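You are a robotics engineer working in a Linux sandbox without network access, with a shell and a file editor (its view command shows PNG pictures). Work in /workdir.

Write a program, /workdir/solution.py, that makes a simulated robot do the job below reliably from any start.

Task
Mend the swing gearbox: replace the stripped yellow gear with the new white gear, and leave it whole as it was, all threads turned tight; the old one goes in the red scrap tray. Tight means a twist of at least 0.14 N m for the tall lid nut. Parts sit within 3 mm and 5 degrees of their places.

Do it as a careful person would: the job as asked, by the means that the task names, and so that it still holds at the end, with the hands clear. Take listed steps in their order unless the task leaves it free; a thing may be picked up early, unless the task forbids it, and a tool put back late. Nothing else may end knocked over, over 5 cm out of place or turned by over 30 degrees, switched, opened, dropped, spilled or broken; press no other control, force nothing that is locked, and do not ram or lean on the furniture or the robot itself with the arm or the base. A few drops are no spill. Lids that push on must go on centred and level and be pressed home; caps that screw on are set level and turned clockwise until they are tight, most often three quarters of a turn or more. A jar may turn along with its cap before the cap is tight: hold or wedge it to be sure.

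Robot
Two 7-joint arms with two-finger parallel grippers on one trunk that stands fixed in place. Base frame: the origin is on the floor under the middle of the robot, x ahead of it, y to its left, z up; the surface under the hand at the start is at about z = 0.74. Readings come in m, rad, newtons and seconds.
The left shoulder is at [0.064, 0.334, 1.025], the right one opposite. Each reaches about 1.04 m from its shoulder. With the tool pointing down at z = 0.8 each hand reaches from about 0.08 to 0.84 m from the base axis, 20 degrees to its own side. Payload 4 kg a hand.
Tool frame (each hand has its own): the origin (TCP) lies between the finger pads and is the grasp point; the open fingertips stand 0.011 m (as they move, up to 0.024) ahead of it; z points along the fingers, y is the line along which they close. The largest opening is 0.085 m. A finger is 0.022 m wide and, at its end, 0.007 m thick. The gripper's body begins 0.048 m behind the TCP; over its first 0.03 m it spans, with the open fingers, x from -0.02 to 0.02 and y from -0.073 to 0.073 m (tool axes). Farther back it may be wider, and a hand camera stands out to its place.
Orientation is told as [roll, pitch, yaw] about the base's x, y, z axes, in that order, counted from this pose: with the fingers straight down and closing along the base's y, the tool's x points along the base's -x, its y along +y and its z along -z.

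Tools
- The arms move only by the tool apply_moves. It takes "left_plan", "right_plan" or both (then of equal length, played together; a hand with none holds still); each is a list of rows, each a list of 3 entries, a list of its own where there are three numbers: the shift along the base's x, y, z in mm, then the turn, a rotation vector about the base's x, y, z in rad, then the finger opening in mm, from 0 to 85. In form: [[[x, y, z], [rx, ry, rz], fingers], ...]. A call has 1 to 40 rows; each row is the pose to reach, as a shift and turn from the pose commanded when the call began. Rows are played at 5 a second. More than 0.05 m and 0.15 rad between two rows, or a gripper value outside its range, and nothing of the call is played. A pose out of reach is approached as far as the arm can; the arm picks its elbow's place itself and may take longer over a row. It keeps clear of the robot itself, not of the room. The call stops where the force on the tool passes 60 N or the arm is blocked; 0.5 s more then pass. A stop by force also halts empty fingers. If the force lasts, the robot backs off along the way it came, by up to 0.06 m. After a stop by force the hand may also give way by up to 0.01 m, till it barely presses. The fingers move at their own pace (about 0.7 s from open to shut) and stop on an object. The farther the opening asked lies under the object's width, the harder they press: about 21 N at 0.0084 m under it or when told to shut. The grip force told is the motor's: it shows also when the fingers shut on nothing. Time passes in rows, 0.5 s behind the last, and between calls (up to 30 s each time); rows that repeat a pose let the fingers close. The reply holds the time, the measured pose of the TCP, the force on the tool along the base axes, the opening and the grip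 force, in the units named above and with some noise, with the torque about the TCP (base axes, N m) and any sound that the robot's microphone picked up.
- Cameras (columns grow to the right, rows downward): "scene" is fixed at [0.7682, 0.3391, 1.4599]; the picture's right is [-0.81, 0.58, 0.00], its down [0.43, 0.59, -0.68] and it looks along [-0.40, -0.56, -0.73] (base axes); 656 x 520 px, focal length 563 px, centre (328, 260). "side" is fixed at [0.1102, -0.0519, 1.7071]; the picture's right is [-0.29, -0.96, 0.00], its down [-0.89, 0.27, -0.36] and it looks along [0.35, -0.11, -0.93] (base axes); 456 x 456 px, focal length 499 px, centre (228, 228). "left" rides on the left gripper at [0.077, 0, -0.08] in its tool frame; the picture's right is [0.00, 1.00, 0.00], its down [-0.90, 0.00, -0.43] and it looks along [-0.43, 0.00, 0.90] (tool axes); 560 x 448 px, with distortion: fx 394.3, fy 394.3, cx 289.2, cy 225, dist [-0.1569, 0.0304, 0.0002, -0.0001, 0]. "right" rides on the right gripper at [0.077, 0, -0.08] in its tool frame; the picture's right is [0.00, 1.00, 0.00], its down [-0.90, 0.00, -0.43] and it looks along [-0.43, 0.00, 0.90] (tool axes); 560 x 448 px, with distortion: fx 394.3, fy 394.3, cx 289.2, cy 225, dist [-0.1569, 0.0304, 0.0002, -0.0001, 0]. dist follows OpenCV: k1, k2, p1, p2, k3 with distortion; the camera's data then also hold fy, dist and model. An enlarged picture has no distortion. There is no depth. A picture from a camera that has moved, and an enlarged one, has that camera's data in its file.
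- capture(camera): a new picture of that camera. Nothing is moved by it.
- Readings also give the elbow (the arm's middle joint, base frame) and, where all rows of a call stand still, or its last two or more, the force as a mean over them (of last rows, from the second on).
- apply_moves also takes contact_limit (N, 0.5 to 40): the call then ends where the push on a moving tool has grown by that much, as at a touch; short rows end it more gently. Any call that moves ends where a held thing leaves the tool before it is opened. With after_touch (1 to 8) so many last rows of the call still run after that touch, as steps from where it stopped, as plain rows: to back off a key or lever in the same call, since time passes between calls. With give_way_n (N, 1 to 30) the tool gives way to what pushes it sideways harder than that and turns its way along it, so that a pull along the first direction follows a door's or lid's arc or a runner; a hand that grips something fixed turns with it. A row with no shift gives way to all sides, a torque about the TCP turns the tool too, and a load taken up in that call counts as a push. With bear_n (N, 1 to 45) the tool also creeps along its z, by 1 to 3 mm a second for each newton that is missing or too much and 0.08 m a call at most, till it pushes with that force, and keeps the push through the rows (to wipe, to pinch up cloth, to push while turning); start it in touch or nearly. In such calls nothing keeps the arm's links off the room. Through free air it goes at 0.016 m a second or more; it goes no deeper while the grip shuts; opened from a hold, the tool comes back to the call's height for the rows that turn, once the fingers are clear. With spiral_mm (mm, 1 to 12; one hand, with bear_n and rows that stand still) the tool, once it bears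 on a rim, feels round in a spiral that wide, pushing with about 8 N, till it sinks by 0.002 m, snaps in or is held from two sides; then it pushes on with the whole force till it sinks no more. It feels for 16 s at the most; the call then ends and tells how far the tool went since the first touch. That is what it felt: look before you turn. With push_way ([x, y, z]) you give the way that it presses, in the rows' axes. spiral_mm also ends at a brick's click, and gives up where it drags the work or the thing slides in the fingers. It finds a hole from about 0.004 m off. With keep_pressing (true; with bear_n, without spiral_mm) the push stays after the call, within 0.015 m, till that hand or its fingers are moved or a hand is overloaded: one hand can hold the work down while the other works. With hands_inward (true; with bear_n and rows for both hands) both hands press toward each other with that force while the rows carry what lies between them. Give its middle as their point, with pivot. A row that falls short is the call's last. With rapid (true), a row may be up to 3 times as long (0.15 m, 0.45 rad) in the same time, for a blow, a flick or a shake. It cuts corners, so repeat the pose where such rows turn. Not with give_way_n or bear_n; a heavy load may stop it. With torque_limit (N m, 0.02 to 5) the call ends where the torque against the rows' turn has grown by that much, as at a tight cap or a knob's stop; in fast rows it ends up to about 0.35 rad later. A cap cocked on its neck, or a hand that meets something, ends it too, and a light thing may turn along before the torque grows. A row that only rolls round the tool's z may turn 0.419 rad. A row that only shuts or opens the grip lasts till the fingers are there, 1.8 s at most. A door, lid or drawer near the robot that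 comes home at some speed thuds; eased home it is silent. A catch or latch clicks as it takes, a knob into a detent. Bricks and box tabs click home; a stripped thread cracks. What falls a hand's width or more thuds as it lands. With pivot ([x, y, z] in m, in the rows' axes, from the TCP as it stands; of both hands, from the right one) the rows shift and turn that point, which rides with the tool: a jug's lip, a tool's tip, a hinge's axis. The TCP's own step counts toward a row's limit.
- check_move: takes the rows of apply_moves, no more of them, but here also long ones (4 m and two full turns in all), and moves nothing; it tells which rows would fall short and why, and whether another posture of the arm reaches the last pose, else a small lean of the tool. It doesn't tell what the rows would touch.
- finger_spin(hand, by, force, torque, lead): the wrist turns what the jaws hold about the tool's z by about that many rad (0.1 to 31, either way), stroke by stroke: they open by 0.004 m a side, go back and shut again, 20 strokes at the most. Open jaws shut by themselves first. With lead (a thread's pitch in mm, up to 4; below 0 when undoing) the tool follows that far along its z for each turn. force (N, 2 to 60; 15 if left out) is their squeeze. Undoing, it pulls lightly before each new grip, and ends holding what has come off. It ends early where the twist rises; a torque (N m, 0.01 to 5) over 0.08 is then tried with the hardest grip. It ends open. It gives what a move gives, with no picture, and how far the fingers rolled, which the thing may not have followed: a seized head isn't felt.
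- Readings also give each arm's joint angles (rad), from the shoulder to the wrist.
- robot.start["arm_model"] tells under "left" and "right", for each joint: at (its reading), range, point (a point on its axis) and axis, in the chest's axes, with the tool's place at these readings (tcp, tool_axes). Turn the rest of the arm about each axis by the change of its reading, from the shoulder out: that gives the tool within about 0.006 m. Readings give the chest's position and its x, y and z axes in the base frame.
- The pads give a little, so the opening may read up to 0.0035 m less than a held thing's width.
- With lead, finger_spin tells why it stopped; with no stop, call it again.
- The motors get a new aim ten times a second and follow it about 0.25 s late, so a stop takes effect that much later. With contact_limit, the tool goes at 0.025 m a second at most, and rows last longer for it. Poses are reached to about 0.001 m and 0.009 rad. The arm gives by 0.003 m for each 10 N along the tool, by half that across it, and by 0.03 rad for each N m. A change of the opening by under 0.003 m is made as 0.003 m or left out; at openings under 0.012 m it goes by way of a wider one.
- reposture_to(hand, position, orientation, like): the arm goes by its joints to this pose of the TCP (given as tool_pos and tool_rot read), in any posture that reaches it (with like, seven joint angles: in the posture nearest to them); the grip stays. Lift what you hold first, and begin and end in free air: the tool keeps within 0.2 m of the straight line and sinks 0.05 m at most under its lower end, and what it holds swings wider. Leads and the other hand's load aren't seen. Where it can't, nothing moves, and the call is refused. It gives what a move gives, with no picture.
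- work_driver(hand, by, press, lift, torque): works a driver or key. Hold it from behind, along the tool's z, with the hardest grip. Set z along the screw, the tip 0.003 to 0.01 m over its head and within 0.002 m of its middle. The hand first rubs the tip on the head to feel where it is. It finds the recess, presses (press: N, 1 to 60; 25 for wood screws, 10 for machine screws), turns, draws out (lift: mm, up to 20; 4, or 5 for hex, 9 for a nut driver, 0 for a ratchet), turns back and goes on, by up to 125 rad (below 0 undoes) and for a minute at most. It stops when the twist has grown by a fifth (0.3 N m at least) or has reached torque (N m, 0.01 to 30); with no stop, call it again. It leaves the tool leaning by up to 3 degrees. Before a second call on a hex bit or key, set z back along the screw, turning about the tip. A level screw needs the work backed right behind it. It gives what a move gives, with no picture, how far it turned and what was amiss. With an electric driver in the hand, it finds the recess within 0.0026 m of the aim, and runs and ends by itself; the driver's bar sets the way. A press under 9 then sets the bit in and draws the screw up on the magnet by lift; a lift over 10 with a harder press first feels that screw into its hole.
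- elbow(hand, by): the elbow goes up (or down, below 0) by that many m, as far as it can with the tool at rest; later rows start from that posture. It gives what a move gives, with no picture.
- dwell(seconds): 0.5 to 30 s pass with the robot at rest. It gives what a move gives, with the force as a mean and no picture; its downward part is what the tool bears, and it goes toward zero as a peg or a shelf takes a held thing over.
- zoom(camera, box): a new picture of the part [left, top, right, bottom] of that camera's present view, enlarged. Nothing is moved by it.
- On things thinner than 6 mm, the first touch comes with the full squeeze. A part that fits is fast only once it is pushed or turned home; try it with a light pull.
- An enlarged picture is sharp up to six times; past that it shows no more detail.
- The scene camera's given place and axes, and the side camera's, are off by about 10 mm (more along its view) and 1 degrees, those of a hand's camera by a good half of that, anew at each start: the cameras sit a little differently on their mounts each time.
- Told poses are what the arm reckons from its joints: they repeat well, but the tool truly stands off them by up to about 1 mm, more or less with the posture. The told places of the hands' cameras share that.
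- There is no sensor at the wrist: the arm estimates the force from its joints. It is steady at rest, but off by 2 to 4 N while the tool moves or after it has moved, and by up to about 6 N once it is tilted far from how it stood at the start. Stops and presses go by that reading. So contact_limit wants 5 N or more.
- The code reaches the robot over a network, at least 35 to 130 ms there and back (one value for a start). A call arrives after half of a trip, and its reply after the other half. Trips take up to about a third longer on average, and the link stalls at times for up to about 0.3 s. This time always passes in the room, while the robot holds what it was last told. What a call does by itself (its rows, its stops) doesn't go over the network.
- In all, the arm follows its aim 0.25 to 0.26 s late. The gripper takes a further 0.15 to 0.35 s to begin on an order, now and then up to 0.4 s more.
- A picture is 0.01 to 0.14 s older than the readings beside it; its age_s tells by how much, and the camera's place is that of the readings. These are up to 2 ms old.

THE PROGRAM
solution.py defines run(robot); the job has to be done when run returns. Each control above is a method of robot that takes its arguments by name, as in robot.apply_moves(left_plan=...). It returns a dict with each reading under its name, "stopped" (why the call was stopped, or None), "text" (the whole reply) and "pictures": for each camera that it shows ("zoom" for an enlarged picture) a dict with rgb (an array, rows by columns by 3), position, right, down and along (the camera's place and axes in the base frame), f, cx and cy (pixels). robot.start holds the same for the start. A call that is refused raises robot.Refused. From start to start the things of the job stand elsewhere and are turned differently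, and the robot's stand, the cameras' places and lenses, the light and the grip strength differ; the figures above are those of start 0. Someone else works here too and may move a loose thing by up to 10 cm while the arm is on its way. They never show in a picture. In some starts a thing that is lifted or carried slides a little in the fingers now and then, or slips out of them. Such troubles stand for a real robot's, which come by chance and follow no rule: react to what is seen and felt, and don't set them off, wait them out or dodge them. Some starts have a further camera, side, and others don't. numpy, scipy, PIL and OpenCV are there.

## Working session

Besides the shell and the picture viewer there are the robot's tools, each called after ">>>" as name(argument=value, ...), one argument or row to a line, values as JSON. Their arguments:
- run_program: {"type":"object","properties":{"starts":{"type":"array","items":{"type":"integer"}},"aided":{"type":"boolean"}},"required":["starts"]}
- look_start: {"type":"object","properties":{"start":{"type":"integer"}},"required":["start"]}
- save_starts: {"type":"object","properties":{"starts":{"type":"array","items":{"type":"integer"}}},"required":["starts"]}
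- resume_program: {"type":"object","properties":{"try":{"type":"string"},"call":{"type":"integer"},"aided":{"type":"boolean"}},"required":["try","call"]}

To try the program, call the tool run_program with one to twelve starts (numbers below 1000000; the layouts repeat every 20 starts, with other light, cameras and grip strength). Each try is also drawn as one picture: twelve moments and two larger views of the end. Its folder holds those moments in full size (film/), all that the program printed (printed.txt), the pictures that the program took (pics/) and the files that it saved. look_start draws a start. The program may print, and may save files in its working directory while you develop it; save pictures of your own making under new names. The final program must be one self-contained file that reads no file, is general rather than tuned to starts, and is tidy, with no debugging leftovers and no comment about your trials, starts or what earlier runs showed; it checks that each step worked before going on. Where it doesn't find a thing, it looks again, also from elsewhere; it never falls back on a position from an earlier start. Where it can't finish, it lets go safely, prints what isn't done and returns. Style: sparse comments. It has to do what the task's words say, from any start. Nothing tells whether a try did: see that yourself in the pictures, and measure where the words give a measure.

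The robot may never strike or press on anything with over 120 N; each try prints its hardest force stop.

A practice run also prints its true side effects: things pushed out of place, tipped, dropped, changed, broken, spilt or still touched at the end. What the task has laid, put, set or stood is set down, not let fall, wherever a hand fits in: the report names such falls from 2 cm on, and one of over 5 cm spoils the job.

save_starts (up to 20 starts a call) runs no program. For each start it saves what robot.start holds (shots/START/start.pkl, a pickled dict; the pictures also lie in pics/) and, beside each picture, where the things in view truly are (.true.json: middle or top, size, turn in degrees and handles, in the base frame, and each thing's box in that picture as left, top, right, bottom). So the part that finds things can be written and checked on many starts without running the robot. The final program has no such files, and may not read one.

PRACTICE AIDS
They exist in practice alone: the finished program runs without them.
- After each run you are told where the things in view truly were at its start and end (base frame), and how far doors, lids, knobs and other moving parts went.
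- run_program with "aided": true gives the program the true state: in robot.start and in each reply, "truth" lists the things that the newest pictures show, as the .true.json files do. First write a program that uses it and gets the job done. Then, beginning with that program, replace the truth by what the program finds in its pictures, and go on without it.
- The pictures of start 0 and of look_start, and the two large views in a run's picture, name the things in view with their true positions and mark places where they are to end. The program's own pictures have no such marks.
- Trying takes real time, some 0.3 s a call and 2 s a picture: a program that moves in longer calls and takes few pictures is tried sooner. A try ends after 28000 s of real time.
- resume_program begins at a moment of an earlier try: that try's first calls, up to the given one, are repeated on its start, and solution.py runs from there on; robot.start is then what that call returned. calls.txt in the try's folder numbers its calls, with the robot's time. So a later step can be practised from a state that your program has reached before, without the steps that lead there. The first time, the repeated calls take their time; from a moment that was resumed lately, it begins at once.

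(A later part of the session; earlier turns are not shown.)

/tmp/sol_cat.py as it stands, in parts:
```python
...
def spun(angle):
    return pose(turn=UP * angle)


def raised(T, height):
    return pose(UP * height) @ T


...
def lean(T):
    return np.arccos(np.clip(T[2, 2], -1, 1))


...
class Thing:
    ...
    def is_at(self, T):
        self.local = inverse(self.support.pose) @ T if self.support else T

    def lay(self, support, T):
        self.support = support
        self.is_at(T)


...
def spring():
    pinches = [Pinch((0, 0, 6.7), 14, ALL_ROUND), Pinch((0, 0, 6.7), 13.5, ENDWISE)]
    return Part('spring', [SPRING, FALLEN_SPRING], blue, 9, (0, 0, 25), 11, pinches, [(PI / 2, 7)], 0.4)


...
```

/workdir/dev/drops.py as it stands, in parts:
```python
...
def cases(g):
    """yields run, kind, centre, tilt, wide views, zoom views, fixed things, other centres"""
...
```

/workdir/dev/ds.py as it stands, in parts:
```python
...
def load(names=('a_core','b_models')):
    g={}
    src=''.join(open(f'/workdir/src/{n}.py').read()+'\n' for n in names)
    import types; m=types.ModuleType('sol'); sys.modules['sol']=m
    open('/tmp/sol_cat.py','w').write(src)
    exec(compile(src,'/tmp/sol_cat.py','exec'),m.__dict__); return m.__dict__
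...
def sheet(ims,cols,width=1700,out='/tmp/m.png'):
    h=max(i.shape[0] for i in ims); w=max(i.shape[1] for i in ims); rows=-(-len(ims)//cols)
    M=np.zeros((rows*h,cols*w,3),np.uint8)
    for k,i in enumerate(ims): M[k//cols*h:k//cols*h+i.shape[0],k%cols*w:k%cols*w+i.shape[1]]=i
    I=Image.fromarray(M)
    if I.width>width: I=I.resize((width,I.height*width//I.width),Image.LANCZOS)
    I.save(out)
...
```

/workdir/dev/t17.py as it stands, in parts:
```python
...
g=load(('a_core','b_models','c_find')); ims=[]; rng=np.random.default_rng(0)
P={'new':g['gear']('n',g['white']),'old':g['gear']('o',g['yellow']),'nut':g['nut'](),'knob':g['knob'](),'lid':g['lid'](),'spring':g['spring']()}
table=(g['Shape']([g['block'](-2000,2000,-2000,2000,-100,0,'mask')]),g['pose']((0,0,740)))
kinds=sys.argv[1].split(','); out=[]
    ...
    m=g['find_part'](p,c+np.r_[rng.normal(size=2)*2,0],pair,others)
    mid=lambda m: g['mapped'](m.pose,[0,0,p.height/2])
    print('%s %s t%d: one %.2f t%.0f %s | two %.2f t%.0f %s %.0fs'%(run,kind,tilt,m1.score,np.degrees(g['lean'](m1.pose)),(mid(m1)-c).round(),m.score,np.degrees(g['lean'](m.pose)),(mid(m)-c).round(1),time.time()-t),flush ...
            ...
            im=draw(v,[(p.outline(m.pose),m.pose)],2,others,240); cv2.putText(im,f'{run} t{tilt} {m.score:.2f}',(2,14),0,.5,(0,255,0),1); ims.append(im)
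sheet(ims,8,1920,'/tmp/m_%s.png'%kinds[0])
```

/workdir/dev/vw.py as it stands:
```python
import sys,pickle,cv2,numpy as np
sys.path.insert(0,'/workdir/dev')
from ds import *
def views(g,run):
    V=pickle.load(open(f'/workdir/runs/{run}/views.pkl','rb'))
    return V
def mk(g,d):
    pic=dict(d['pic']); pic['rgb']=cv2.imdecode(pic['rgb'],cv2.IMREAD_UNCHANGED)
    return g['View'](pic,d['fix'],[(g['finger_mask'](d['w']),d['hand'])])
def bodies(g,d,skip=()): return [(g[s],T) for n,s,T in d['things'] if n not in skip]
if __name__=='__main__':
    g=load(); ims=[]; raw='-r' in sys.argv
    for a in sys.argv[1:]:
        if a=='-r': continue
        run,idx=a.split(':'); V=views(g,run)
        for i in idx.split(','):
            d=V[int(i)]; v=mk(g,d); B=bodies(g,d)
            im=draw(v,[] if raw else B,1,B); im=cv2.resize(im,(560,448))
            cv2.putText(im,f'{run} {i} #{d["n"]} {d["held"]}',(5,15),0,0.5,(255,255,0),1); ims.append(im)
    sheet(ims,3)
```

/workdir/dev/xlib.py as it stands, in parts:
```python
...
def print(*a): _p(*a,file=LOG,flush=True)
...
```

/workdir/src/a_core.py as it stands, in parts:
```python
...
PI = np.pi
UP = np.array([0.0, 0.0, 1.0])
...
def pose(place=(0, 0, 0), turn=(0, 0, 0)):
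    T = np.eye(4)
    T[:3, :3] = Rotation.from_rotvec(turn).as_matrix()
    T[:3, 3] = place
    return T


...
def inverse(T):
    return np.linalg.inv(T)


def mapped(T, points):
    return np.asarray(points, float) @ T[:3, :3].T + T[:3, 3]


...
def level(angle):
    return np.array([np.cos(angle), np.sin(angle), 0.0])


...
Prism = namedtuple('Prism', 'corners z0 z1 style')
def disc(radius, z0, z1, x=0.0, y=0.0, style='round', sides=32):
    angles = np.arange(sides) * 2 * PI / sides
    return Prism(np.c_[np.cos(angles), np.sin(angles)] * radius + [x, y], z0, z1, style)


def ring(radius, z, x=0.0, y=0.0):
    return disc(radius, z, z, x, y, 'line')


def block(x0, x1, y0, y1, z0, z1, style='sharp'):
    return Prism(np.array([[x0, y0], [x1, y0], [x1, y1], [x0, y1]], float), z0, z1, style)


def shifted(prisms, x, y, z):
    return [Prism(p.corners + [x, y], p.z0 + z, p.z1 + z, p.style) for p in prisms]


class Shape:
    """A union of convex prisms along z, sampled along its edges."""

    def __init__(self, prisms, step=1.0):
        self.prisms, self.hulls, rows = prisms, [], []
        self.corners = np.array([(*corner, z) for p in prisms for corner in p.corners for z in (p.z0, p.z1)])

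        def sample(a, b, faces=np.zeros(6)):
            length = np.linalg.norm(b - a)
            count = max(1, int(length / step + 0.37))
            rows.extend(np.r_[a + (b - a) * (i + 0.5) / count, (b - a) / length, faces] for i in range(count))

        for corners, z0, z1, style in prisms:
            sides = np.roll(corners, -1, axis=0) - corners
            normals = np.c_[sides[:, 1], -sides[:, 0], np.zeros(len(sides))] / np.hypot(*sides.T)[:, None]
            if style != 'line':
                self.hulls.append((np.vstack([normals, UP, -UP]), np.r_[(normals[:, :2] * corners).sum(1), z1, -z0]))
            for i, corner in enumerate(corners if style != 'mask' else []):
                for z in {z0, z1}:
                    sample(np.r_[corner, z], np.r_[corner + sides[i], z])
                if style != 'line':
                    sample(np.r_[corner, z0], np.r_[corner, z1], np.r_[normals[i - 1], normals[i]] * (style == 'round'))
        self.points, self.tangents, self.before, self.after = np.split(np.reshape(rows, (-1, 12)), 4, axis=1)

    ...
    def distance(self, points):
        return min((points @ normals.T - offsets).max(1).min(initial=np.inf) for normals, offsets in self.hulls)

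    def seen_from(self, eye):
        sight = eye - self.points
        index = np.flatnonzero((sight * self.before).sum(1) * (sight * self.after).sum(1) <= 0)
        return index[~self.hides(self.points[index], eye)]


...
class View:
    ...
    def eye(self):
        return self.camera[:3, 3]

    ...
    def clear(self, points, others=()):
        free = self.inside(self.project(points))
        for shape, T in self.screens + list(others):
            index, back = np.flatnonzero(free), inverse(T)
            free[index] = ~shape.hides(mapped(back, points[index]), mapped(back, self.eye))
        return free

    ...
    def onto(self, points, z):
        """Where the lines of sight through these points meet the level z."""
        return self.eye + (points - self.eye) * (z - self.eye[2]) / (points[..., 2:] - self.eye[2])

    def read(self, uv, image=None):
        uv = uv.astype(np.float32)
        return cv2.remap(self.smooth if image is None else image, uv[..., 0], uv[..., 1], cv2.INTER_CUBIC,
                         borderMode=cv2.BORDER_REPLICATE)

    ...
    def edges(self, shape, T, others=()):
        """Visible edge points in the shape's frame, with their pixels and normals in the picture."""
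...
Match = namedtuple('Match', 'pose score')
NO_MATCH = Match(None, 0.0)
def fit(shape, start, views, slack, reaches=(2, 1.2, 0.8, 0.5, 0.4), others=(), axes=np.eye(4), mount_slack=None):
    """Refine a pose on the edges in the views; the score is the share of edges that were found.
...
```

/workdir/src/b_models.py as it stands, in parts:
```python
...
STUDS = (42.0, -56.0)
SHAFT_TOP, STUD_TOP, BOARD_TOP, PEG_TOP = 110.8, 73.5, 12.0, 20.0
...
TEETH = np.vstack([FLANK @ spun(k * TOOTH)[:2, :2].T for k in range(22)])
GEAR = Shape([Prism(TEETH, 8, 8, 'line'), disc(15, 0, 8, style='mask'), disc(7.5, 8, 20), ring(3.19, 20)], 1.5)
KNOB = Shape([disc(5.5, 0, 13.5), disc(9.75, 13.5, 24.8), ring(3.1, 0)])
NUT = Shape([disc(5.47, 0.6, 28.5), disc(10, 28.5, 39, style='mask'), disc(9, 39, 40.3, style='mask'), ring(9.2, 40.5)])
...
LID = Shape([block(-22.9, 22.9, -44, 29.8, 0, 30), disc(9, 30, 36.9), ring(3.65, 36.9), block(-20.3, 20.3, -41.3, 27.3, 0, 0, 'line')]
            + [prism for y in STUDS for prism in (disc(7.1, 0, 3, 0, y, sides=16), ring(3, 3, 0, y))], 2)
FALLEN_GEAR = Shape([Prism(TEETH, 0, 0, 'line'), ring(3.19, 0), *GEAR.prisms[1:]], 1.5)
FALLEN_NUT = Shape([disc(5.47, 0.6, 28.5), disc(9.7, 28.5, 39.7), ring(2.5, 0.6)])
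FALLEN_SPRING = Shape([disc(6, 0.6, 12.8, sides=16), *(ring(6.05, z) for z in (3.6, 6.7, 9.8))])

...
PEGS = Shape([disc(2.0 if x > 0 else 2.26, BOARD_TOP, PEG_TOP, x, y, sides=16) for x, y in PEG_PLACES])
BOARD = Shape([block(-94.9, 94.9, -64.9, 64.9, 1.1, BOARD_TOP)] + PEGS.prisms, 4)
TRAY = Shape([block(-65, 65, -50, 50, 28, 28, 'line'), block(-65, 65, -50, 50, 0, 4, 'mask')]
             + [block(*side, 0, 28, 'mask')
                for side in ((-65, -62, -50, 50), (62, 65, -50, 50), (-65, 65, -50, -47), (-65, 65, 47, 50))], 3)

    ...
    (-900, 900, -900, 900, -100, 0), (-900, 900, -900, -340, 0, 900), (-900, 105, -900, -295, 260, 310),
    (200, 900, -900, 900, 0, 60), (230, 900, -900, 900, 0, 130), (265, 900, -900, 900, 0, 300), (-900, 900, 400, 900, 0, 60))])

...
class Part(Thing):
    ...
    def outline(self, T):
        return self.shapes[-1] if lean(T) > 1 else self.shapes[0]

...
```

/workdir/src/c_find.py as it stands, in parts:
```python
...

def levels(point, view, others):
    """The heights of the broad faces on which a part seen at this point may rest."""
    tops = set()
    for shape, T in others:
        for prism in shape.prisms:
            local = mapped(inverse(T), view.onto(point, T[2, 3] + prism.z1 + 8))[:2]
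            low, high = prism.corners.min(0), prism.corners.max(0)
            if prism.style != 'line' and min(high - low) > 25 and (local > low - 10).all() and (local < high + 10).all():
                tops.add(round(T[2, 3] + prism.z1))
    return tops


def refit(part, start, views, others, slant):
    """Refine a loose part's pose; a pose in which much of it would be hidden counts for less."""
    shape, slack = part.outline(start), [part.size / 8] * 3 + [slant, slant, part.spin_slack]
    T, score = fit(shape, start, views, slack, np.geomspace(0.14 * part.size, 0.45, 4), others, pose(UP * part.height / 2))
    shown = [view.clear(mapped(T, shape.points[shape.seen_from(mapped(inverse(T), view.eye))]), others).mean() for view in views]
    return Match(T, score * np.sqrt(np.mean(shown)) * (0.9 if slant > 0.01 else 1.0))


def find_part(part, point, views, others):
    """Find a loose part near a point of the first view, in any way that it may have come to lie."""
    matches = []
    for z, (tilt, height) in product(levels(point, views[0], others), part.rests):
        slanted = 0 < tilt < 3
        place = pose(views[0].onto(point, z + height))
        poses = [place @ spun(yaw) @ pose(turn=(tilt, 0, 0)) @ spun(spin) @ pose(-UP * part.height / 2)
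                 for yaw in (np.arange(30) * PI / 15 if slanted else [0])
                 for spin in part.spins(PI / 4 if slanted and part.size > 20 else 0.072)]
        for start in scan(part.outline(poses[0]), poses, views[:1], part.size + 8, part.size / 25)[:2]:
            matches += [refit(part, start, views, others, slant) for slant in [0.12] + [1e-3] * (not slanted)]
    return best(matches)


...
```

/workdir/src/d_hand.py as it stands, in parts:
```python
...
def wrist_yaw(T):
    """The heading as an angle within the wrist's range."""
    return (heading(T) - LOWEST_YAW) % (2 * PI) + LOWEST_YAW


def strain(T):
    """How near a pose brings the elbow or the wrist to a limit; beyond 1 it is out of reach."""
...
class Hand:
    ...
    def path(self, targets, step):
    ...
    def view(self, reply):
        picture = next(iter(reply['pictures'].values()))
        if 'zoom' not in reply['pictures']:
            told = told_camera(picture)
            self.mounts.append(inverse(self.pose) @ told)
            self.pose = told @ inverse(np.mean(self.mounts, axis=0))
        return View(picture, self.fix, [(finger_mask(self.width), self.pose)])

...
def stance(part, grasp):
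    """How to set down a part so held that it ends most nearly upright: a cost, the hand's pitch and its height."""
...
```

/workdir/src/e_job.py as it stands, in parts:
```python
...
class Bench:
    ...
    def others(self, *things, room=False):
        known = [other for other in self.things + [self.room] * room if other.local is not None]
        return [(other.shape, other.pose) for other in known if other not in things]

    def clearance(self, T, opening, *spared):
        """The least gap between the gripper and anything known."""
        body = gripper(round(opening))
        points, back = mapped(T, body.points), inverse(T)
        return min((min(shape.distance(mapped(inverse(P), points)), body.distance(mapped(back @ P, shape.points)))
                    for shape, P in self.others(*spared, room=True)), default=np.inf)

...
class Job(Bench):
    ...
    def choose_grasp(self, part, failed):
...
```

View /tmp/m.png

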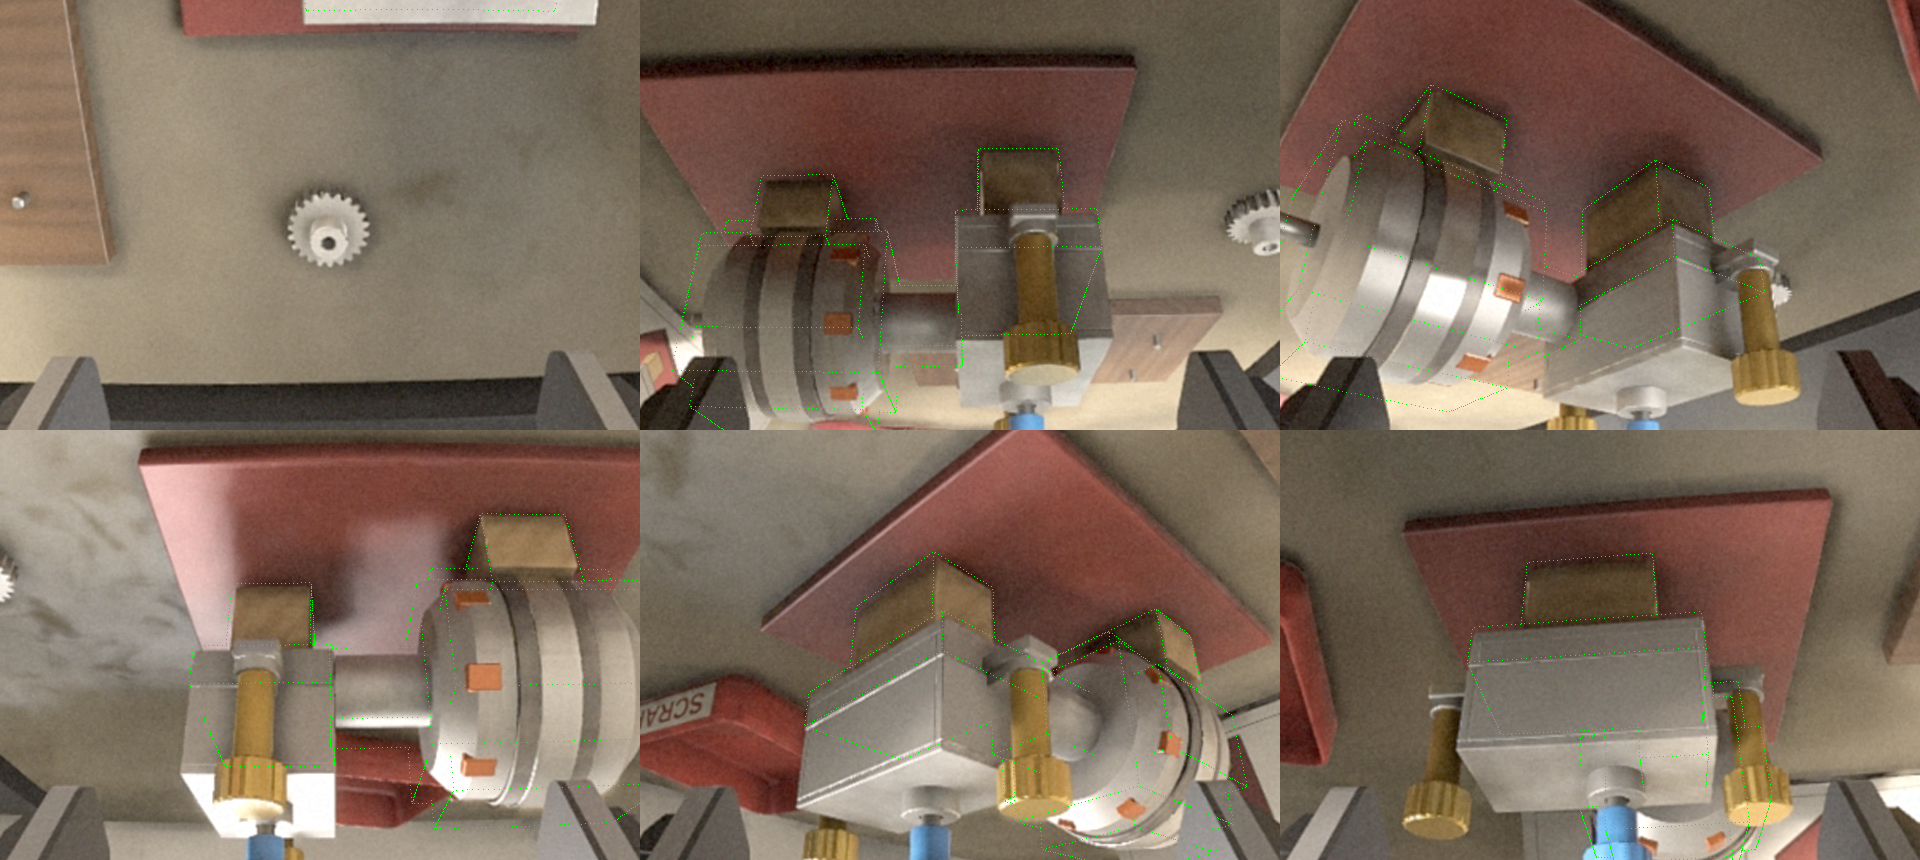

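```bash
cd /workdir; export OMP_NUM_THREADS=1; python3 - <<'E'
p='src/a_core.py'; s=open(p).read()
s=s.replace('''    """A union of convex prisms along z, sampled along its edges."""

    def __init__(self, prisms, step=1.0):
        self.prisms, self.hulls, rows = prisms, [], []
''','''    """A union of convex prisms along z, sampled along its edges and `wires`. Things can lie on its first `floors` prisms."""

    def __init__(self, prisms, step=1.0, floors=0, wires=()):
        self.prisms, self.floors, self.hulls, rows = prisms, prisms[:floors], [], []
''')
s=s.replace('''        self.points, self.tangents,''','''        for wire in wires:
            for a, b in zip(wire, wire[1:]):
                sample(a, b)
        self.points, self.tangents,''')
open(p,'w').write(s)

p='src/b_models.py'; s=open(p).read()
s=s.replace("GEAR = Shape([Prism(TEETH, 8, 8, 'line'), disc(15, 0, 8, style='mask'), disc(7.5, 8, 20), ring(3.19, 20)], 1.5)",
"GEAR = Shape([disc(15, 0, 8, style='mask'), disc(7.5, 8, 20), ring(3.19, 20), Prism(TEETH, 8, 8, 'line')], 1.5, floors=1)")
s=s.replace("FALLEN_GEAR = Shape([Prism(TEETH, 0, 0, 'line'), ring(3.19, 0), *GEAR.prisms[1:]], 1.5)","FALLEN_GEAR = Shape([*GEAR.prisms[:3], ring(3.19, 0), Prism(TEETH, 0, 0, 'line')], 1.5)")
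s=s.replace("ring(3, 3, 0, y))], 2)","ring(3, 3, 0, y))], 2, floors=1)")
s=s.replace("FALLEN_SPRING = Shape([disc(6, 0.6, 12.8, sides=16), *(ring(6.05, z) for z in (3.6, 6.7, 9.8))])",
"""COILS = np.array([5.25 * level(k * PI / 8) + UP * (0.95 + 2.9 * k / 16) for k in range(65)])
FALLEN_SPRING = Shape([disc(5.2, 0, 13.5, style='mask')], 2, wires=[COILS - UP * 0.95, COILS + UP * 0.95])""")
i=s.index('STAND = '); j=s.index('PEGS = ')
s=s[:i]+'''BASE, HOUSING = block(-36, 133.9, -71.9, 78, 0, 7.9), block(-23, 23, -44, 30, 44, 49, 'mask')
MOTOR = [block(*sides, 'mask') for sides in (
    (-15, 15, -31, 17, 8, 44), (72, 101, -15, 53, 8, 36), (22, 51, 7, 31, 45, 71), (124, 138, 15, 23, 53, 63),
    (50, 124, -8, 46, 30, 86), (56, 118, -19, 57, 42, 74), (56, 118, -13, 51, 28, 88), (56, 118, -1, 39, 20, 98))]
RIM = [block(*sides, 48, 58.3, 'mask')
       for sides in ((-23, -20.4, -44, 30), (20.4, 23, -44, 30), (-23, 23, -44, -41.4), (-23, 23, 27.4, 30))]
EARS = [block(-6, 6, 30, 48.4, 50, 58), block(-6, 6, -63, -44, 50, 58)]
GEARBOX = Shape([BASE, HOUSING, *MOTOR, *RIM, *EARS, disc(3.05, 58, SHAFT_TOP),
                 block(-23, 23, -44, 30, 58.4, 58.4, 'line'), block(-20.3, 20.3, -41.3, 27.3, 58.4, 58.4, 'line'),
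                 disc(7, 52, 70, 0, -27.3, 'mask'), block(-20, 20, 14, 27, 48, 58, 'mask')]
                + [disc(2.47, 58, STUD_TOP, 0, y, sides=16) for y in STUDS], 2, floors=2)
WHOLE_GEARBOX = Shape([BASE, *MOTOR, block(-23, 23, -44, 30, 44, 58, 'mask'), block(-7, 7, -63, 49, 50, 61, 'mask')]
                      + shifted(LID.prisms[:2], 0, 0, 58) + shifted(KNOB.prisms, 0, 0, 99)
                      + [prism for y in STUDS for prism in shifted(NUT.prisms, 0, y, 62)], 2.5)
'''+s[j:]
s=s.replace("+ PEGS.prisms, 4)","+ PEGS.prisms, 4, floors=1)")
s=s.replace("TRAY = Shape([block(-65, 65, -50, 50, 28, 28, 'line'), block(-65, 65, -50, 50, 0, 4, 'mask')]","TRAY = Shape([block(-65, 65, -50, 50, 0, 4, 'mask'), block(-65, 65, -50, 50, 28, 28, 'line')]")
s=s.replace("(-65, 65, 47, 50))], 3)","(-65, 65, 47, 50))], 3, floors=1)")
s=s.replace("(-900, 900, 400, 900, 0, 60))])","(-900, 900, 400, 900, 0, 60))],\n    floors=1)")
open(p,'w').write(s)

p='src/c_find.py'; s=open(p).read()
i=s.index('def levels('); j=s.index('def find_part(')
s=s[:i]+'''def levels(point, view, others):
    """The heights of the faces on which a part seen at this point may rest."""
    tops = set()
    for shape, T in others:
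        for prism in shape.floors:
            local = mapped(inverse(T), view.onto(point, T[2, 3] + prism.z1 + 8))[:2]
            if (local > prism.corners.min(0) - 12).all() and (local < prism.corners.max(0) + 12).all():
                tops.add(round(T[2, 3] + prism.z1))
    return tops


def refit(part, start, views, others, slant):
    """Refine a loose part's pose. It counts for less if much of the part would be hidden, for nothing if sunk in."""
    shape, slack = part.outline(start), [part.size / 8] * 3 + [slant, slant, part.spin_slack]
    T, score = fit(shape, start, views, slack, np.geomspace(0.14 * part.size, 0.45, 4), others, pose(UP * part.height / 2))
    core = mapped(T, np.outer([4, part.height / 2, part.height - 4], UP))
    if any(other.distance(mapped(inverse(P), core)) < -3.4 for other, P in others):
        return NO_MATCH
    shown = [view.clear(mapped(T, shape.points[shape.seen_from(mapped(inverse(T), view.eye))]), others).mean() for view in views]
    return Match(T, score * np.mean(shown) ** 0.25 * (0.9 if slant > 0.01 else 1.0))


'''+s[j:]
open(p,'w').write(s)

p='dev/t17.py'; s=open(p).read()
s=s.replace("table=(g['Shape']([g['block'](-2000,2000,-2000,2000,-100,0,'mask')]),g['pose']((0,0,740)))","table=(g['Shape']([g['block'](-2000,2000,-2000,2000,-100,0,'mask')],floors=1),g['pose']((0,0,740)))")
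s=s.replace("    mid=lambda","    if m1.pose is None: m1=g['Match'](np.eye(4),0.)\n    m=g['best']([m,g['refit'](p,m1.pose,pair,others,0.12),g['Match'](np.eye(4),1e-3)])\n    mid=lambda")
s=s.replace("sheet(ims,8,1920","pickle.dump([o[:5] for o in out],open('/tmp/found_%s.pkl'%kinds[0],'wb'))\nsheet(ims,8,1920")
open(p,'w').write(s)
E
python3 dev/t17.py spring | sed 's/  */ /g'; sed -i 's/level(k \* PI \/ 8) + UP \* (0.95/level(-k * PI \/ 8) + UP * (0.95/' src/b_models.py;  python3 dev/t17.py spring 14,6,7,49 | sed 's/  */ /g';  sed -i 's/level(-k \* PI \/ 8) + UP \* (0.95/level(k * PI \/ 8) + UP * (0.95/' src/b_models.py
```

```text
11 spring t180: one 0.47 t0 [2. 1. 0.] | two 0.52 t0 [1.1 1.2 0.4] 0s
12 spring t0: one 0.52 t5 [1. 1. 0.] | two 0.49 t6 [ 0.5 1.4 -0.4] 1s
13 spring t0: one 0.78 t0 [-0. -0. -0.] | two 0.79 t0 [-0.3 -0. -0.5] 1s
14 spring t90: one 0.50 t94 [ 1. 4. -7.] | two 0.40 t93 [ 1. 3.7 -6.8] 1s
15 spring t0: one 0.74 t0 [-0. 0. 0.] | two 0.57 t0 [-0. 0.2 0.3] 0s
16 spring t0: one 0.48 t0 [-1. -1. 0.] | two 0.47 t0 [-0.8 -0.6 -0.1] 1s
2 spring t0: one 0.73 t0 [0. 0. 2.] | two 0.48 t0 [-0.4 0.6 -0.5] 0s
6 spring t90: one 0.54 t87 [1. 1. 1.] | two 0.43 t95 [-1.3 4.2 0.8] 1s
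7 spring t90: one 0.44 t91 [0. 1. 1.] | two 0.44 t90 [0.2 1.3 0.9] 1s
9 spring t0: one 0.51 t2 [-0. -0. 1.] | two 0.46 t0 [-0.1 -0.2 0.5] 1s
49 spring t90: one 0.47 t89 [ 4. -18. 43.] | two 0.41 t90 [ 4.6 -18. 42.5] 1s
50 spring t0: one 0.34 t0 [-2. -1. 0.] | two 0.38 t1 [-1.5 -0.9 1. ] 1s
14 spring t90: one 0.46 t89 [ 2. 0. -1.] | two 0.47 t89 [ 1.9 0. -1.1] 1s
6 spring t90: one 0.51 t88 [2. 2. 1.] | two 0.51 t88 [1. 2.5 0.8] 1s
7 spring t90: one 0.40 t88 [0. 0. 1.] | two 0.39 t89 [-2.1 1.7 1. ] 1s
49 spring t90: one 0.39 t87 [ -1. -19. 43.] | two 0.36 t84 [ 3.6 -18.6 41.8] 1s
```

```bash
cd /workdir; export OMP_NUM_THREADS=1; cat > /tmp/a.py <<'E'
import sys; sys.path.insert(0,'/workdir/dev')
from drops import *
g=load(('a_core','b_models','c_find')); globals().update({k:v for k,v in g.items() if not k.startswith('__') and k not in('views',)})
sp=spring(); C=[]; table=(Shape([block(-2000,2000,-2000,2000,-100,0,'mask')],floors=1),pose((0,0,740)))
for run,kind,c,tilt,wide,zoom,fixed,oth in cases(g):
    if kind=='spring' and run in('14','6','7'):
        m=find_part(sp,c,zoom[:1],fixed+[table]); T=m.pose; T=pose(c-mapped(T,UP*6.75))@T
        C.append((T,zoom,fixed+[table]))
def mk_(hand,r,w,p,n):
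    K=np.array([r*level(hand*k*PI/8)+UP*(6.75+p*(k/16-n/2)) for k in range(int(16*n)+1)])
    return Shape([disc(r-.05,0,13.5,style='mask')],2,wires=[K-UP*w,K+UP*w])
def sc(*a):
    sh=mk_(*a); out=[]
    for T,z,o in C:
        out.append(max(fit(sh,T@spun(s),z,[1.1]*3+[.12,.12,.3],(1.2,.8,.45),o,pose(UP*6.75)).score for s in np.arange(4)*PI/2))
    print(a,np.round(out,2),'%.3f'%np.mean(out),flush=True)
for hand in 1,-1:
    for p in 2.7,2.9,3.1: sc(hand,5.25,.95,p,4)
for hand in 1,-1:
  for w in .4,.6,.8,1.1: sc(hand,5.25,w,2.9,4)
for r in 4.9,5.6: sc(-1,r,.6,2.9,4)
for n in 3.5,4.5: sc(-1,5.25,.6,2.9,n)
E
python3 /tmp/a.py
```

```text
(1, 5.25, 0.95, 2.7, 4) [0.5  0.4  0.41] 0.436
(1, 5.25, 0.95, 2.9, 4) [0.48 0.42 0.37] 0.426
(1, 5.25, 0.95, 3.1, 4) [0.42 0.38 0.3 ] 0.367
(-1, 5.25, 0.95, 2.7, 4) [0.52 0.39 0.39] 0.433
(-1, 5.25, 0.95, 2.9, 4) [0.48 0.39 0.33] 0.403
(-1, 5.25, 0.95, 3.1, 4) [0.45 0.36 0.33] 0.381
(1, 5.25, 0.4, 2.9, 4) [0.5  0.4  0.41] 0.436
(1, 5.25, 0.6, 2.9, 4) [0.52 0.38 0.48] 0.458
(1, 5.25, 0.8, 2.9, 4) [0.46 0.38 0.36] 0.402
(1, 5.25, 1.1, 2.9, 4) [0.43 0.4  0.35] 0.394
(-1, 5.25, 0.4, 2.9, 4) [0.55 0.43 0.37] 0.452
(-1, 5.25, 0.6, 2.9, 4) [0.49 0.36 0.4 ] 0.413
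(-1, 5.25, 0.8, 2.9, 4) [0.48 0.36 0.4 ] 0.414
(-1, 5.25, 1.1, 2.9, 4) [0.49 0.4  0.34] 0.410
(-1, 4.9, 0.6, 2.9, 4) [0.48 0.37 0.39] 0.413
(-1, 5.6, 0.6, 2.9, 4) [0.46 0.36 0.35] 0.389
(-1, 5.25, 0.6, 2.9, 3.5) [0.49 0.4  0.43] 0.441
(-1, 5.25, 0.6, 2.9, 4.5) [0.44 0.33 0.39] 0.389
```

```bash
cd /workdir; export OMP_NUM_THREADS=1; python3 - <<'E'
p='src/a_core.py'; s=open(p).read()
s=s.replace('''sampled along its edges and `wires`. Things''','''sampled along its edges. Things''').replace(", floors=0, wires=())",", floors=0)")
s=s.replace('''        for wire in wires:
            for a, b in zip(wire, wire[1:]):
                sample(a, b)
''','')
open(p,'w').write(s)
p='src/b_models.py'; s=open(p).read()
i=s.index('COILS ='); j=s.index('\n',s.index('FALLEN_SPRING ='))
s=s[:i]+'''FALLEN_SPRING = Shape([disc(5.3, 0, 13.5, style='mask')]
                      + [ring(5.4, 6.75 + 2.75 * coil + side) for coil in range(-2, 3) for side in (-0.65, 0.65)][1:-1])'''+s[j:]
open(p,'w').write(s)
E
python3 dev/t17.py spring | sed 's/  */ /g'; (python3 dev/t17.py lid,knob > /tmp/o1.txt &  python3 dev/t17.py nut,old,new > /tmp/o2.txt; wait); cat /tmp/o1.txt /tmp/o2.txt | sed 's/  */ /g; s/one.*| two//' | grep -v "t0: 0.[5-9]. t0"
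```

```text
11 spring t180: one 0.47 t0 [2. 1. 0.] | two 0.52 t0 [1.1 1.2 0.4] 0s
12 spring t0: one 0.52 t5 [1. 1. 0.] | two 0.49 t6 [ 0.5 1.4 -0.4] 1s
13 spring t0: one 0.78 t0 [-0. -0. -0.] | two 0.79 t0 [-0.3 -0. -0.5] 1s
14 spring t90: one 0.42 t88 [ 1. 2. -0.] | two 0.42 t92 [1.8 1.6 0.2] 1s
15 spring t0: one 0.74 t0 [-0. 0. 0.] | two 0.57 t0 [-0. 0.2 0.3] 0s
16 spring t0: one 0.48 t0 [-1. -1. 0.] | two 0.47 t0 [-0.8 -0.6 -0.1] 1s
2 spring t0: one 0.73 t0 [0. 0. 2.] | two 0.48 t0 [-0.4 0.6 -0.5] 0s
6 spring t90: one 0.43 t91 [1. 1. 1.] | two 0.36 t92 [0.7 1.6 1.2] 1s
7 spring t90: one 0.50 t93 [-1. 1. 1.] | two 0.44 t93 [-0.6 1. 1.9] 1s
9 spring t0: one 0.51 t2 [-0. -0. 1.] | two 0.46 t0 [-0.1 -0.2 0.5] 1s
49 spring t90: one 0.34 t0 [-4. -6. 1.] | two 0.29 t2 [-3.6 -5.6 0.9] 1s
50 spring t0: one 0.34 t0 [-2. -1. 0.] | two 0.38 t1 [-1.5 -0.9 1. ] 1s
11 lid t43:  0.33 t43 [ 0.1 6.2 -4.3] 10s
11 knob t180:  0.47 t180 [0.7 0.9 1.5] 1s
12 lid t0:  0.76 t0 [1.6 7.6 1.1] 10s
12 knob t90:  0.37 t88 [0.8 0.4 0.9] 1s
13 lid t3:  0.68 t3 [ 1.4 6.1 -0. ] 5s
13 knob t90:  0.45 t90 [ 2.2 12.7 0.5] 1s
14 lid t0:  0.48 t0 [-1.3 7.1 -0.4] 11s
14 knob t180:  0.39 t177 [1. 0.1 1. ] 1s
15 lid t0:  0.78 t0 [-2.4 7.7 0.8] 11s
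15 knob t0:  0.56 t0 [-0.3 0.2 0.6] 1s
16 lid t0:  0.71 t0 [0.9 6.7 0.5] 11s
16 knob t0:  0.59 t0 [ 0. -0.5 0.6] 1s
2 lid t9:  0.71 t10 [-0.1 7.9 0.7] 5s
2 knob t90:  0.41 t92 [-0.3 -0.1 1. ] 1s
3 lid t48:  0.39 t48 [-0.1 6.8 -3.8] 15s
5 lid t38:  0.53 t38 [-3.2 5.9 -3.1] 14s
5 knob t0:  0.55 t1 [-0.5 0.4 0.7] 1s
6 lid t168:  0.48 t168 [-6.2 2.8 -0.2] 5s
6 knob t180:  0.34 t180 [-0.6 2.5 1.2] 1s
7 lid t0:  0.73 t0 [-0.8 8.1 0.9] 10s
7 knob t0:  0.52 t0 [-0.3 0.7 0.6] 2s
9 lid t180:  0.73 t180 [-7.3 -1.1 0.9] 5s
9 knob t90:  0.40 t88 [0.5 0.8 0.5] 1s
11 new t0:  0.80 t0 [-0.4 1.6 0.2] 2s
11 nut t0:  0.69 t1 [0.1 2. 0.4] 1s
11 nut t81:  0.32 t180 [ 1.7 -22.9 11.9] 2s
11 old t0:  0.72 t0 [0.4 1.1 0. ] 4s
12 new t0:  0.58 t0 [ 0.7 0.6 -0.1] 2s
12 nut t84:  0.57 t84 [1.8 0.4 1.2] 1s
12 nut t81:  0.66 t80 [0.8 1.2 0.7] 1s
12 old t126:  0.60 t126 [ 1.3 -0.2 0.1] 4s
13 new t0:  0.65 t0 [-0.4 0.2 0.3] 4s
13 nut t0:  0.65 t0 [-0.4 -0.3 0.9] 1s
13 nut t81:  0.45 t81 [-0.5 0.1 0.4] 1s
13 old t0:  0.71 t0 [-0.1 -0.1 0.3] 2s
14 new t0:  0.65 t0 [0.5 0.2 0.1] 4s
14 nut t0:  0.66 t0 [ 1.1 -0. -0.4] 1s
14 nut t81:  0.31 t77 [ 1.7 3.1 -6.7] 1s
14 old t0:  0.57 t0 [ 0.7 0. -1.3] 2s
15 new t0:  0.78 t0 [-0.4 0.8 0.2] 2s
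15 nut t0:  0.56 t1 [-1.1 -0.1 1.7] 1s
15 nut t0:  0.58 t0 [-0.4 0.2 0.6] 1s
15 old t0:  0.66 t0 [-1.1 0.8 0.4] 4s
16 new t0:  0.76 t0 [-0.5 0.1 0.9] 4s
16 nut t0:  0.66 t0 [-0.3 -0.1 0.7] 1s
16 nut t81:  0.51 t82 [-0.3 -0.7 1.3] 1s
16 old t0:  0.71 t0 [ 0. -0.4 0.5] 4s
2 new t38:  0.63 t37 [0.5 0.8 1.2] 3s
2 nut t9:  0.38 t0 [-10.2 0.9 0.1] 1s
2 nut t0:  0.69 t0 [0.7 1. 0.4] 1s
2 old t0:  0.73 t0 [0.5 0.7 0.3] 4s
3 new t41:  0.51 t41 [-1.5 0.2 -2.3] 4s
3 nut t0:  0.63 t0 [-1.1 -0.3 -3.2] 1s
3 nut t13:  0.35 t11 [-1.6 2.1 -4.8] 1s
5 new t0:  0.68 t0 [-0.5 0.4 0.5] 2s
5 nut t0:  0.69 t0 [-0.4 0.2 -0.4] 1s
5 nut t81:  0.52 t82 [0.1 0.1 0.3] 1s
5 old t0:  0.13 t2 [ 6.8 -14.4 -2.6] 5s
6 new t0:  0.58 t0 [-0.8 1.2 0.7] 4s
6 nut t83:  0.36 t82 [0.6 0.9 0.1] 1s
6 nut t14:  0.41 t10 [ 0.6 2.3 -0.5] 1s
6 old t0:  0.43 t0 [-0.2 1.1 -2.6] 4s
7 new t0:  0.50 t0 [-0.7 0.4 0.5] 2s
7 nut t0:  0.53 t0 [-0.6 0.5 0.6] 1s
7 nut t0:  0.60 t0 [-0.4 1. 1.1] 1s
7 old t0:  0.66 t0 [-0.6 0.8 0.7] 4s
9 new t0:  0.74 t0 [0.1 0.3 0.4] 4s
9 nut t0:  0.68 t0 [0.3 0. 1.4] 1s
9 nut t0:  0.61 t0 [ 0.6 -0.1 0.8] 1s
9 old t0:  0.71 t0 [-0. 0.2 -0.3] 4s
55 nut t81:  0.50 t83 [-0.8 -0.5 -1.3] 2s
```

```bash
cd /workdir; export OMP_NUM_THREADS=1; cat > dev/t18.py <<'E'
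import sys,time; sys.path.insert(0,'/workdir/dev')
from drops import *
g=load(('a_core','b_models','c_find','d_hand','e_job')); globals().update({k:v for k,v in g.items() if not k.startswith('__') and k not in('views',)})
F=[c for k in sys.argv[1].split(',') for c in pickle.load(open(f'/tmp/found_{k}.pkl','rb'))]
st=pickle.load(open('/workdir/shots/1/start.pkl','rb'))
class R: start=st; Refused=Exception
import glob
g['Hand'].reaches=lambda s,*a: True
for run,kind,c,tilt,T in F:
    V=pickle.load(open(glob.glob(f'/workdir/runs/02[67]_start{run}')[0]+'/views.pkl','rb'))
    job=Job(R); th={n:P for n,s,P in V[-1]['things']}
    for t in job.gearbox,job.board,job.tray: t.is_at(th[t.name])
    job.room.is_at(pose(job.gearbox.pose[:3,3]))
    p={'new':job.new,'old':job.old,'nut':job.nuts[0],'knob':job.knob,'lid':job.lid,'spring':job.spring}[kind]
    if run=='49': T=pose(c)@spun(-1.0)@pose(turn=(PI/2,0,0))@pose(-UP*6.75)
    if run=='11' and tilt==81: T=pose(c)@spun(np.radians(80+90))@pose(turn=(1.42,0,0))@pose(-UP*20)
    p.lay(job.room,T); t=time.time()
    if lean(T)<.05 and min(s.distance(mapped(inverse(P),[p.middle+UP*8])) for s,P in job.others(p,job.board))>40 and strain(raised(T,30)@spun(3))<.9: continue
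    try: gr=job.choose_grasp(p,[])
    except Trouble as e: print(run,kind,tilt,e); continue
    H=T@gr.local; loc=inverse(H)@pose(mapped(T,[0,0,p.height/2]))
    print(run,kind,'t%d'%tilt,(c-job.gearbox.pose[:3,3]).round(),'proper' if gr.proper else 'side','w%.0f o%.0f'%(gr.width,gr.opening),'lean %.2f yaw %.1f'%(lean(H),wrist_yaw(H)),'mid',loc[:3,3].round(),'clr %.1f'%job.clearance(H,gr.opening),'stance',np.round(stance(p,gr),2),'strain %.2f'%strain(H),'%.0fs'%(time.time()-t),flush=True)
E
(python3 dev/t18.py spring,lid > /tmp/o1.txt &  python3 dev/t18.py nut > /tmp/o2.txt; wait); cat /tmp/o1.txt /tmp/o2.txt | sed 's/  */ /g'
```

```text
12 spring t0 [-98. 151. 18.] side w14 o28 lean 0.00 yaw 1.8 mid [ -0. 0. -19.] clr 0.3 stance [ 0.02 0.1 25.38] strain 0.62 1s
14 spring t90 [48. -4. 15.] side w14 o20 lean 0.15 yaw 0.9 mid [ 5. -0. -20.] clr -12.0 stance [ 0.47 1.1 21.77] strain 0.93 4s
15 spring t0 [-32. 106. 6.] proper w14 o28 lean 0.00 yaw 1.6 mid [ 0. -0. -18.] clr 1.1 stance [ 0. 0. 25.] strain 0.71 0s
6 spring t90 [-51. 179. 18.] side w14 o28 lean 0.15 yaw 2.0 mid [ 5. -0. -20.] clr 1.2 stance [ 0.46 1.1 21.76] strain 0.56 1s
7 spring t90 [-73. 111. 6.] side w14 o20 lean 0.16 yaw 1.9 mid [ 5. 0. -20.] clr -2.2 stance [ 1.57 0. 26.37] strain 0.61 2s
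49 spring t90 [-10. 43. 14.] side w14 o28 lean 0.45 yaw 2.1 mid [ 5. 0. -20.] clr -1.9 stance [ 1.57 0. 26.37] strain 0.51 2s
50 spring t0 [-25. 44. 14.] side w14 o28 lean 0.45 yaw 2.6 mid [ 5. 0. -20.] clr 1.6 stance [ 0.05 0.45 27.14] strain 0.76 8s
11 lid t43 [-11. 62. 50.] proper w46 o60 lean 0.75 yaw 1.5 mid [ 7. 0. -16.] clr 7.1 stance [ 0. 0. 34.] strain 0.74 0s
11 knob t180 [-55. -4. 12.] side w20 o34 lean 0.15 yaw 6.3 mid [ 1. 0. -13.] clr 2.0 stance [ 3.16 -0.15 25.59] strain 0.94 8s
12 knob t90 [-103. 241. 22.] side w20 o34 lean 0.45 yaw 4.5 mid [ 1. -0. -20.] clr 2.3 stance [ 0.13 1.1 22.13] strain 0.70 0s
13 lid t3 [-31. 107. 29.] proper w46 o60 lean 0.06 yaw 1.3 mid [ 7. 0. -16.] clr 7.1 stance [ 0. 0. 34.] strain 0.82 0s
13 knob t90 [-97. 64. 10.] side w20 o34 lean 0.00 yaw 1.4 mid [ 7. -0. -17.] clr 3.8 stance [ 1.57 0. 26.26] strain 0.78 1s
14 knob t180 [ 40. 387. 13.] side w20 o34 lean 0.15 yaw 1.6 mid [ 6. 0. -13.] clr 1.5 stance [ 3.15 -0.1 25.22] strain 0.71 4s
16 knob t0 [-22. 75. 20.] proper w20 o34 lean 0.00 yaw 1.6 mid [ 0. 0. -23.] clr 4.6 stance [ 0. 0. 35.] strain 0.71 1s
2 lid t9 [ 29. 115. 31.] proper w46 o60 lean 0.17 yaw 1.7 mid [ 7. 0. -16.] clr 7.1 stance [ 0. 0. 34.] strain 0.67 0s
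2 knob t90 [-74. 238. 10.] side w20 o26 lean 0.45 yaw 2.2 mid [ 1. -0. -19.] clr 1.6 stance [ 0.16 1.1 22.27] strain 0.50 2s
3 lid t48 [13. 19. 92.] side w74 o85 lean 0.13 yaw 3.0 mid [ 5. -7. -4.] clr 3.0 stance [ 0.1 0.8 25.01] strain 0.39 0s
5 lid t38 [-12. 18. 87.] side w46 o60 lean 0.38 yaw 2.3 mid [ 6. 0. -14.] clr 6.4 stance [ 0.1 -0.7 26.44] strain 0.87 0s
6 lid t168 [-115. 133. 18.] side w46 o60 lean 0.15 yaw 3.0 mid [ 6. 0. -17.] clr 0.9 stance [ 1.8 1.1 60.2] strain 0.33 0s
6 knob t180 [-119. 221. 24.] side w20 o34 lean 0.00 yaw 1.6 mid [ -0. 0. -12.] clr 1.8 stance [ 3.14 0. 24.32] strain 0.71 0s
9 lid t180 [-103. 110. 18.] side w46 o60 lean 0.45 yaw 3.3 mid [ 6. 0. -15.] clr 6.9 stance [ 1.7 1.1 60.53] strain 0.49 0s
9 knob t90 [-130. -16. 10.] side w20 o34 lean 0.15 yaw 4.2 mid [ -7. 0. -16.] clr 2.6 stance [ 1.6 -0.1 26.31] strain 0.76 1s
11 nut t81 [-19. 40. 16.] side w20 o34 lean 0.90 yaw 1.4 mid [ -2. 0. -30.] clr 1.8 stance [ 0.07 -0.5 47.35] strain 0.80 1s
11 old t0 [ -13. -198. 14.] proper w15 o29 lean 0.00 yaw 1.5 mid [ -0. -0. -23.] clr 1.4 stance [ 0. 0. 33.] strain 0.72 1s
12 new t0 [-69. -19. 10.] proper w15 o29 lean 0.00 yaw 2.9 mid [ 0. 0. -23.] clr 1.5 stance [ 0. 0. 33.] strain 0.72 1s
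12 nut t84 [ 35. 105. 9.] side w20 o26 lean 0.45 yaw 2.6 mid [ 18. 0. -14.] clr 0.4 stance [ 1.48 0.5 29.4 ] strain 0.36 12s
12 nut t81 [-99. 93. 8.] side w11 o25 lean 0.30 yaw 3.5 mid [ -5. -0. -19.] clr 2.0 stance [ 0.11 1.1 23.51] strain 0.41 1s
12 old t126 [ 43. -177. 15.] side w34 o40 lean 0.26 yaw 2.0 mid [ -0. -0. -18.] clr -0.5 stance [ 1.07 1.1 27.66] strain 0.63 29s
13 nut t0 [ 7. 93. 20.] proper w20 o34 lean 0.00 yaw 1.6 mid [ 0. 0. -34.] clr 7.2 stance [ 0. 0. 53.4] strain 0.71 2s
13 nut t81 [-161. -137. 8.] side w20 o34 lean 0.30 yaw 3.9 mid [ 12. 0. -23.] clr 0.8 stance [ 0.13 1.1 40.98] strain 0.87 1s
13 old t0 [ 62. -139. 10.] proper w15 o29 lean 0.00 yaw 1.7 mid [ 0. 0. -23.] clr 1.5 stance [ 0. 0. 33.] strain 0.68 1s
14 nut t81 [14. 53. 17.] side w20 o34 lean 0.45 yaw 5.1 mid [ 6. -0. -29.] clr -0.2 stance [ 0.1 0.9 41.97] strain 0.54 9s
14 old t0 [ 138. -262. 11.] proper w15 o29 lean 0.00 yaw 5.4 mid [ 0. 0. -23.] clr 1.5 stance [ 0. 0. 33.] strain 0.63 1s
15 nut t0 [43. 67. 28.] proper w20 o34 lean 0.00 yaw 2.1 mid [ 0. -0. -34.] clr 3.5 stance [ 0. 0. 53.4] strain 0.53 2s
15 old t0 [ 90. -205. 14.] proper w15 o29 lean 0.00 yaw 1.5 mid [ -0. -0. -23.] clr 1.5 stance [ 0. 0. 33.] strain 0.74 1s
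16 nut t81 [-47. 124. 8.] side w20 o34 lean 0.30 yaw 1.4 mid [ 12. 0. -22.] clr 1.9 stance [ 0.13 1.1 41.01] strain 0.79 1s
16 old t0 [ 19. -171. 14.] proper w15 o29 lean 0.00 yaw 1.6 mid [ 0. -0. -23.] clr 1.5 stance [ 0. 0. 33.] strain 0.70 1s
2 new t38 [-43. 161. 17.] proper w15 o29 lean 0.65 yaw 1.7 mid [ 0. 0. -23.] clr 1.5 stance [ 0. 0. 33.] strain 0.68 1s
2 old t0 [ -2. -174. 14.] proper w15 o29 lean 0.00 yaw 1.6 mid [ 0. -0. -23.] clr 1.5 stance [ 0. 0. 33.] strain 0.71 1s
3 new t41 [-56. 257. 20.] proper w15 o29 lean 0.71 yaw 1.6 mid [ 0. 0. -23.] clr 1.5 stance [ 0. 0. 33.] strain 0.70 1s
3 nut t0 [ 33. 101. 22.] proper w20 o34 lean 0.00 yaw 1.6 mid [ -0. -0. -34.] clr 7.2 stance [ 0. 0. 53.4] strain 0.71 2s
3 nut t13 [ 78. 142. 35.] proper w20 o34 lean 0.20 yaw 1.6 mid [ 0. 0. -34.] clr 7.2 stance [ 0. 0. 53.4] strain 0.71 2s
5 new t0 [-130. -5. 10.] side w15 o29 lean 0.30 yaw 1.3 mid [ 6. 0. -24.] clr 1.0 stance [ 0.03 0.3 34.79] strain 0.85 9s
5 nut t81 [138. 164. 8.] side w20 o34 lean 0.60 yaw 3.8 mid [ -5. 0. -26.] clr 1.1 stance [ 0.16 -0.75 42.43] strain 0.62 0s
5 old t0 [ 1. 0. 62.] proper w15 o29 lean 0.04 yaw 1.4 mid [ 0. 0. -23.] clr 0.9 stance [ 0. 0. 33.] strain 0.76 1s
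6 nut t83 [-19. 98. 9.] side w20 o34 lean 0.30 yaw 4.4 mid [ 12. -0. -22.] clr 0.9 stance [ 0.13 1.1 41.01] strain 0.49 0s
6 nut t14 [ -6. 160. 33.] proper w20 o34 lean 0.18 yaw 1.6 mid [ -0. -0. -34.] clr 7.2 stance [ 0. 0. 53.4] strain 0.71 2s
6 old t0 [ -94. -164. 14.] side w15 o29 lean 0.15 yaw 2.1 mid [ 4. -0. -24.] clr 1.1 stance [ 0.02 -0.15 33.23] strain 0.92 22s
7 new t0 [-69. 39. 10.] proper w15 o29 lean 0.00 yaw 2.1 mid [ 0. 0. -23.] clr 1.5 stance [ 0. 0. 33.] strain 0.59 1s
7 nut t0 [23. 98. 20.] proper w20 o34 lean 0.00 yaw 1.6 mid [ 0. 0. -34.] clr 7.2 stance [ 0. 0. 53.4] strain 0.71 2s
7 old t0 [ 7. -144. 14.] proper w15 o29 lean 0.00 yaw 1.2 mid [ 0. -0. -23.] clr 1.5 stance [ 0. 0. 33.] strain 0.83 1s
9 old t0 [ 40. -244. 14.] proper w15 o29 lean 0.00 yaw 2.5 mid [ 0. 0. -23.] clr 1.5 stance [ 0. 0. 33.] strain 0.46 1s
55 nut t81 [-11. 178. 20.] side w20 o34 lean 0.30 yaw 4.0 mid [ 8. 0. -22.] clr 0.0 stance [ 0.16 1.1 36.68] strain 0.59 0s
```

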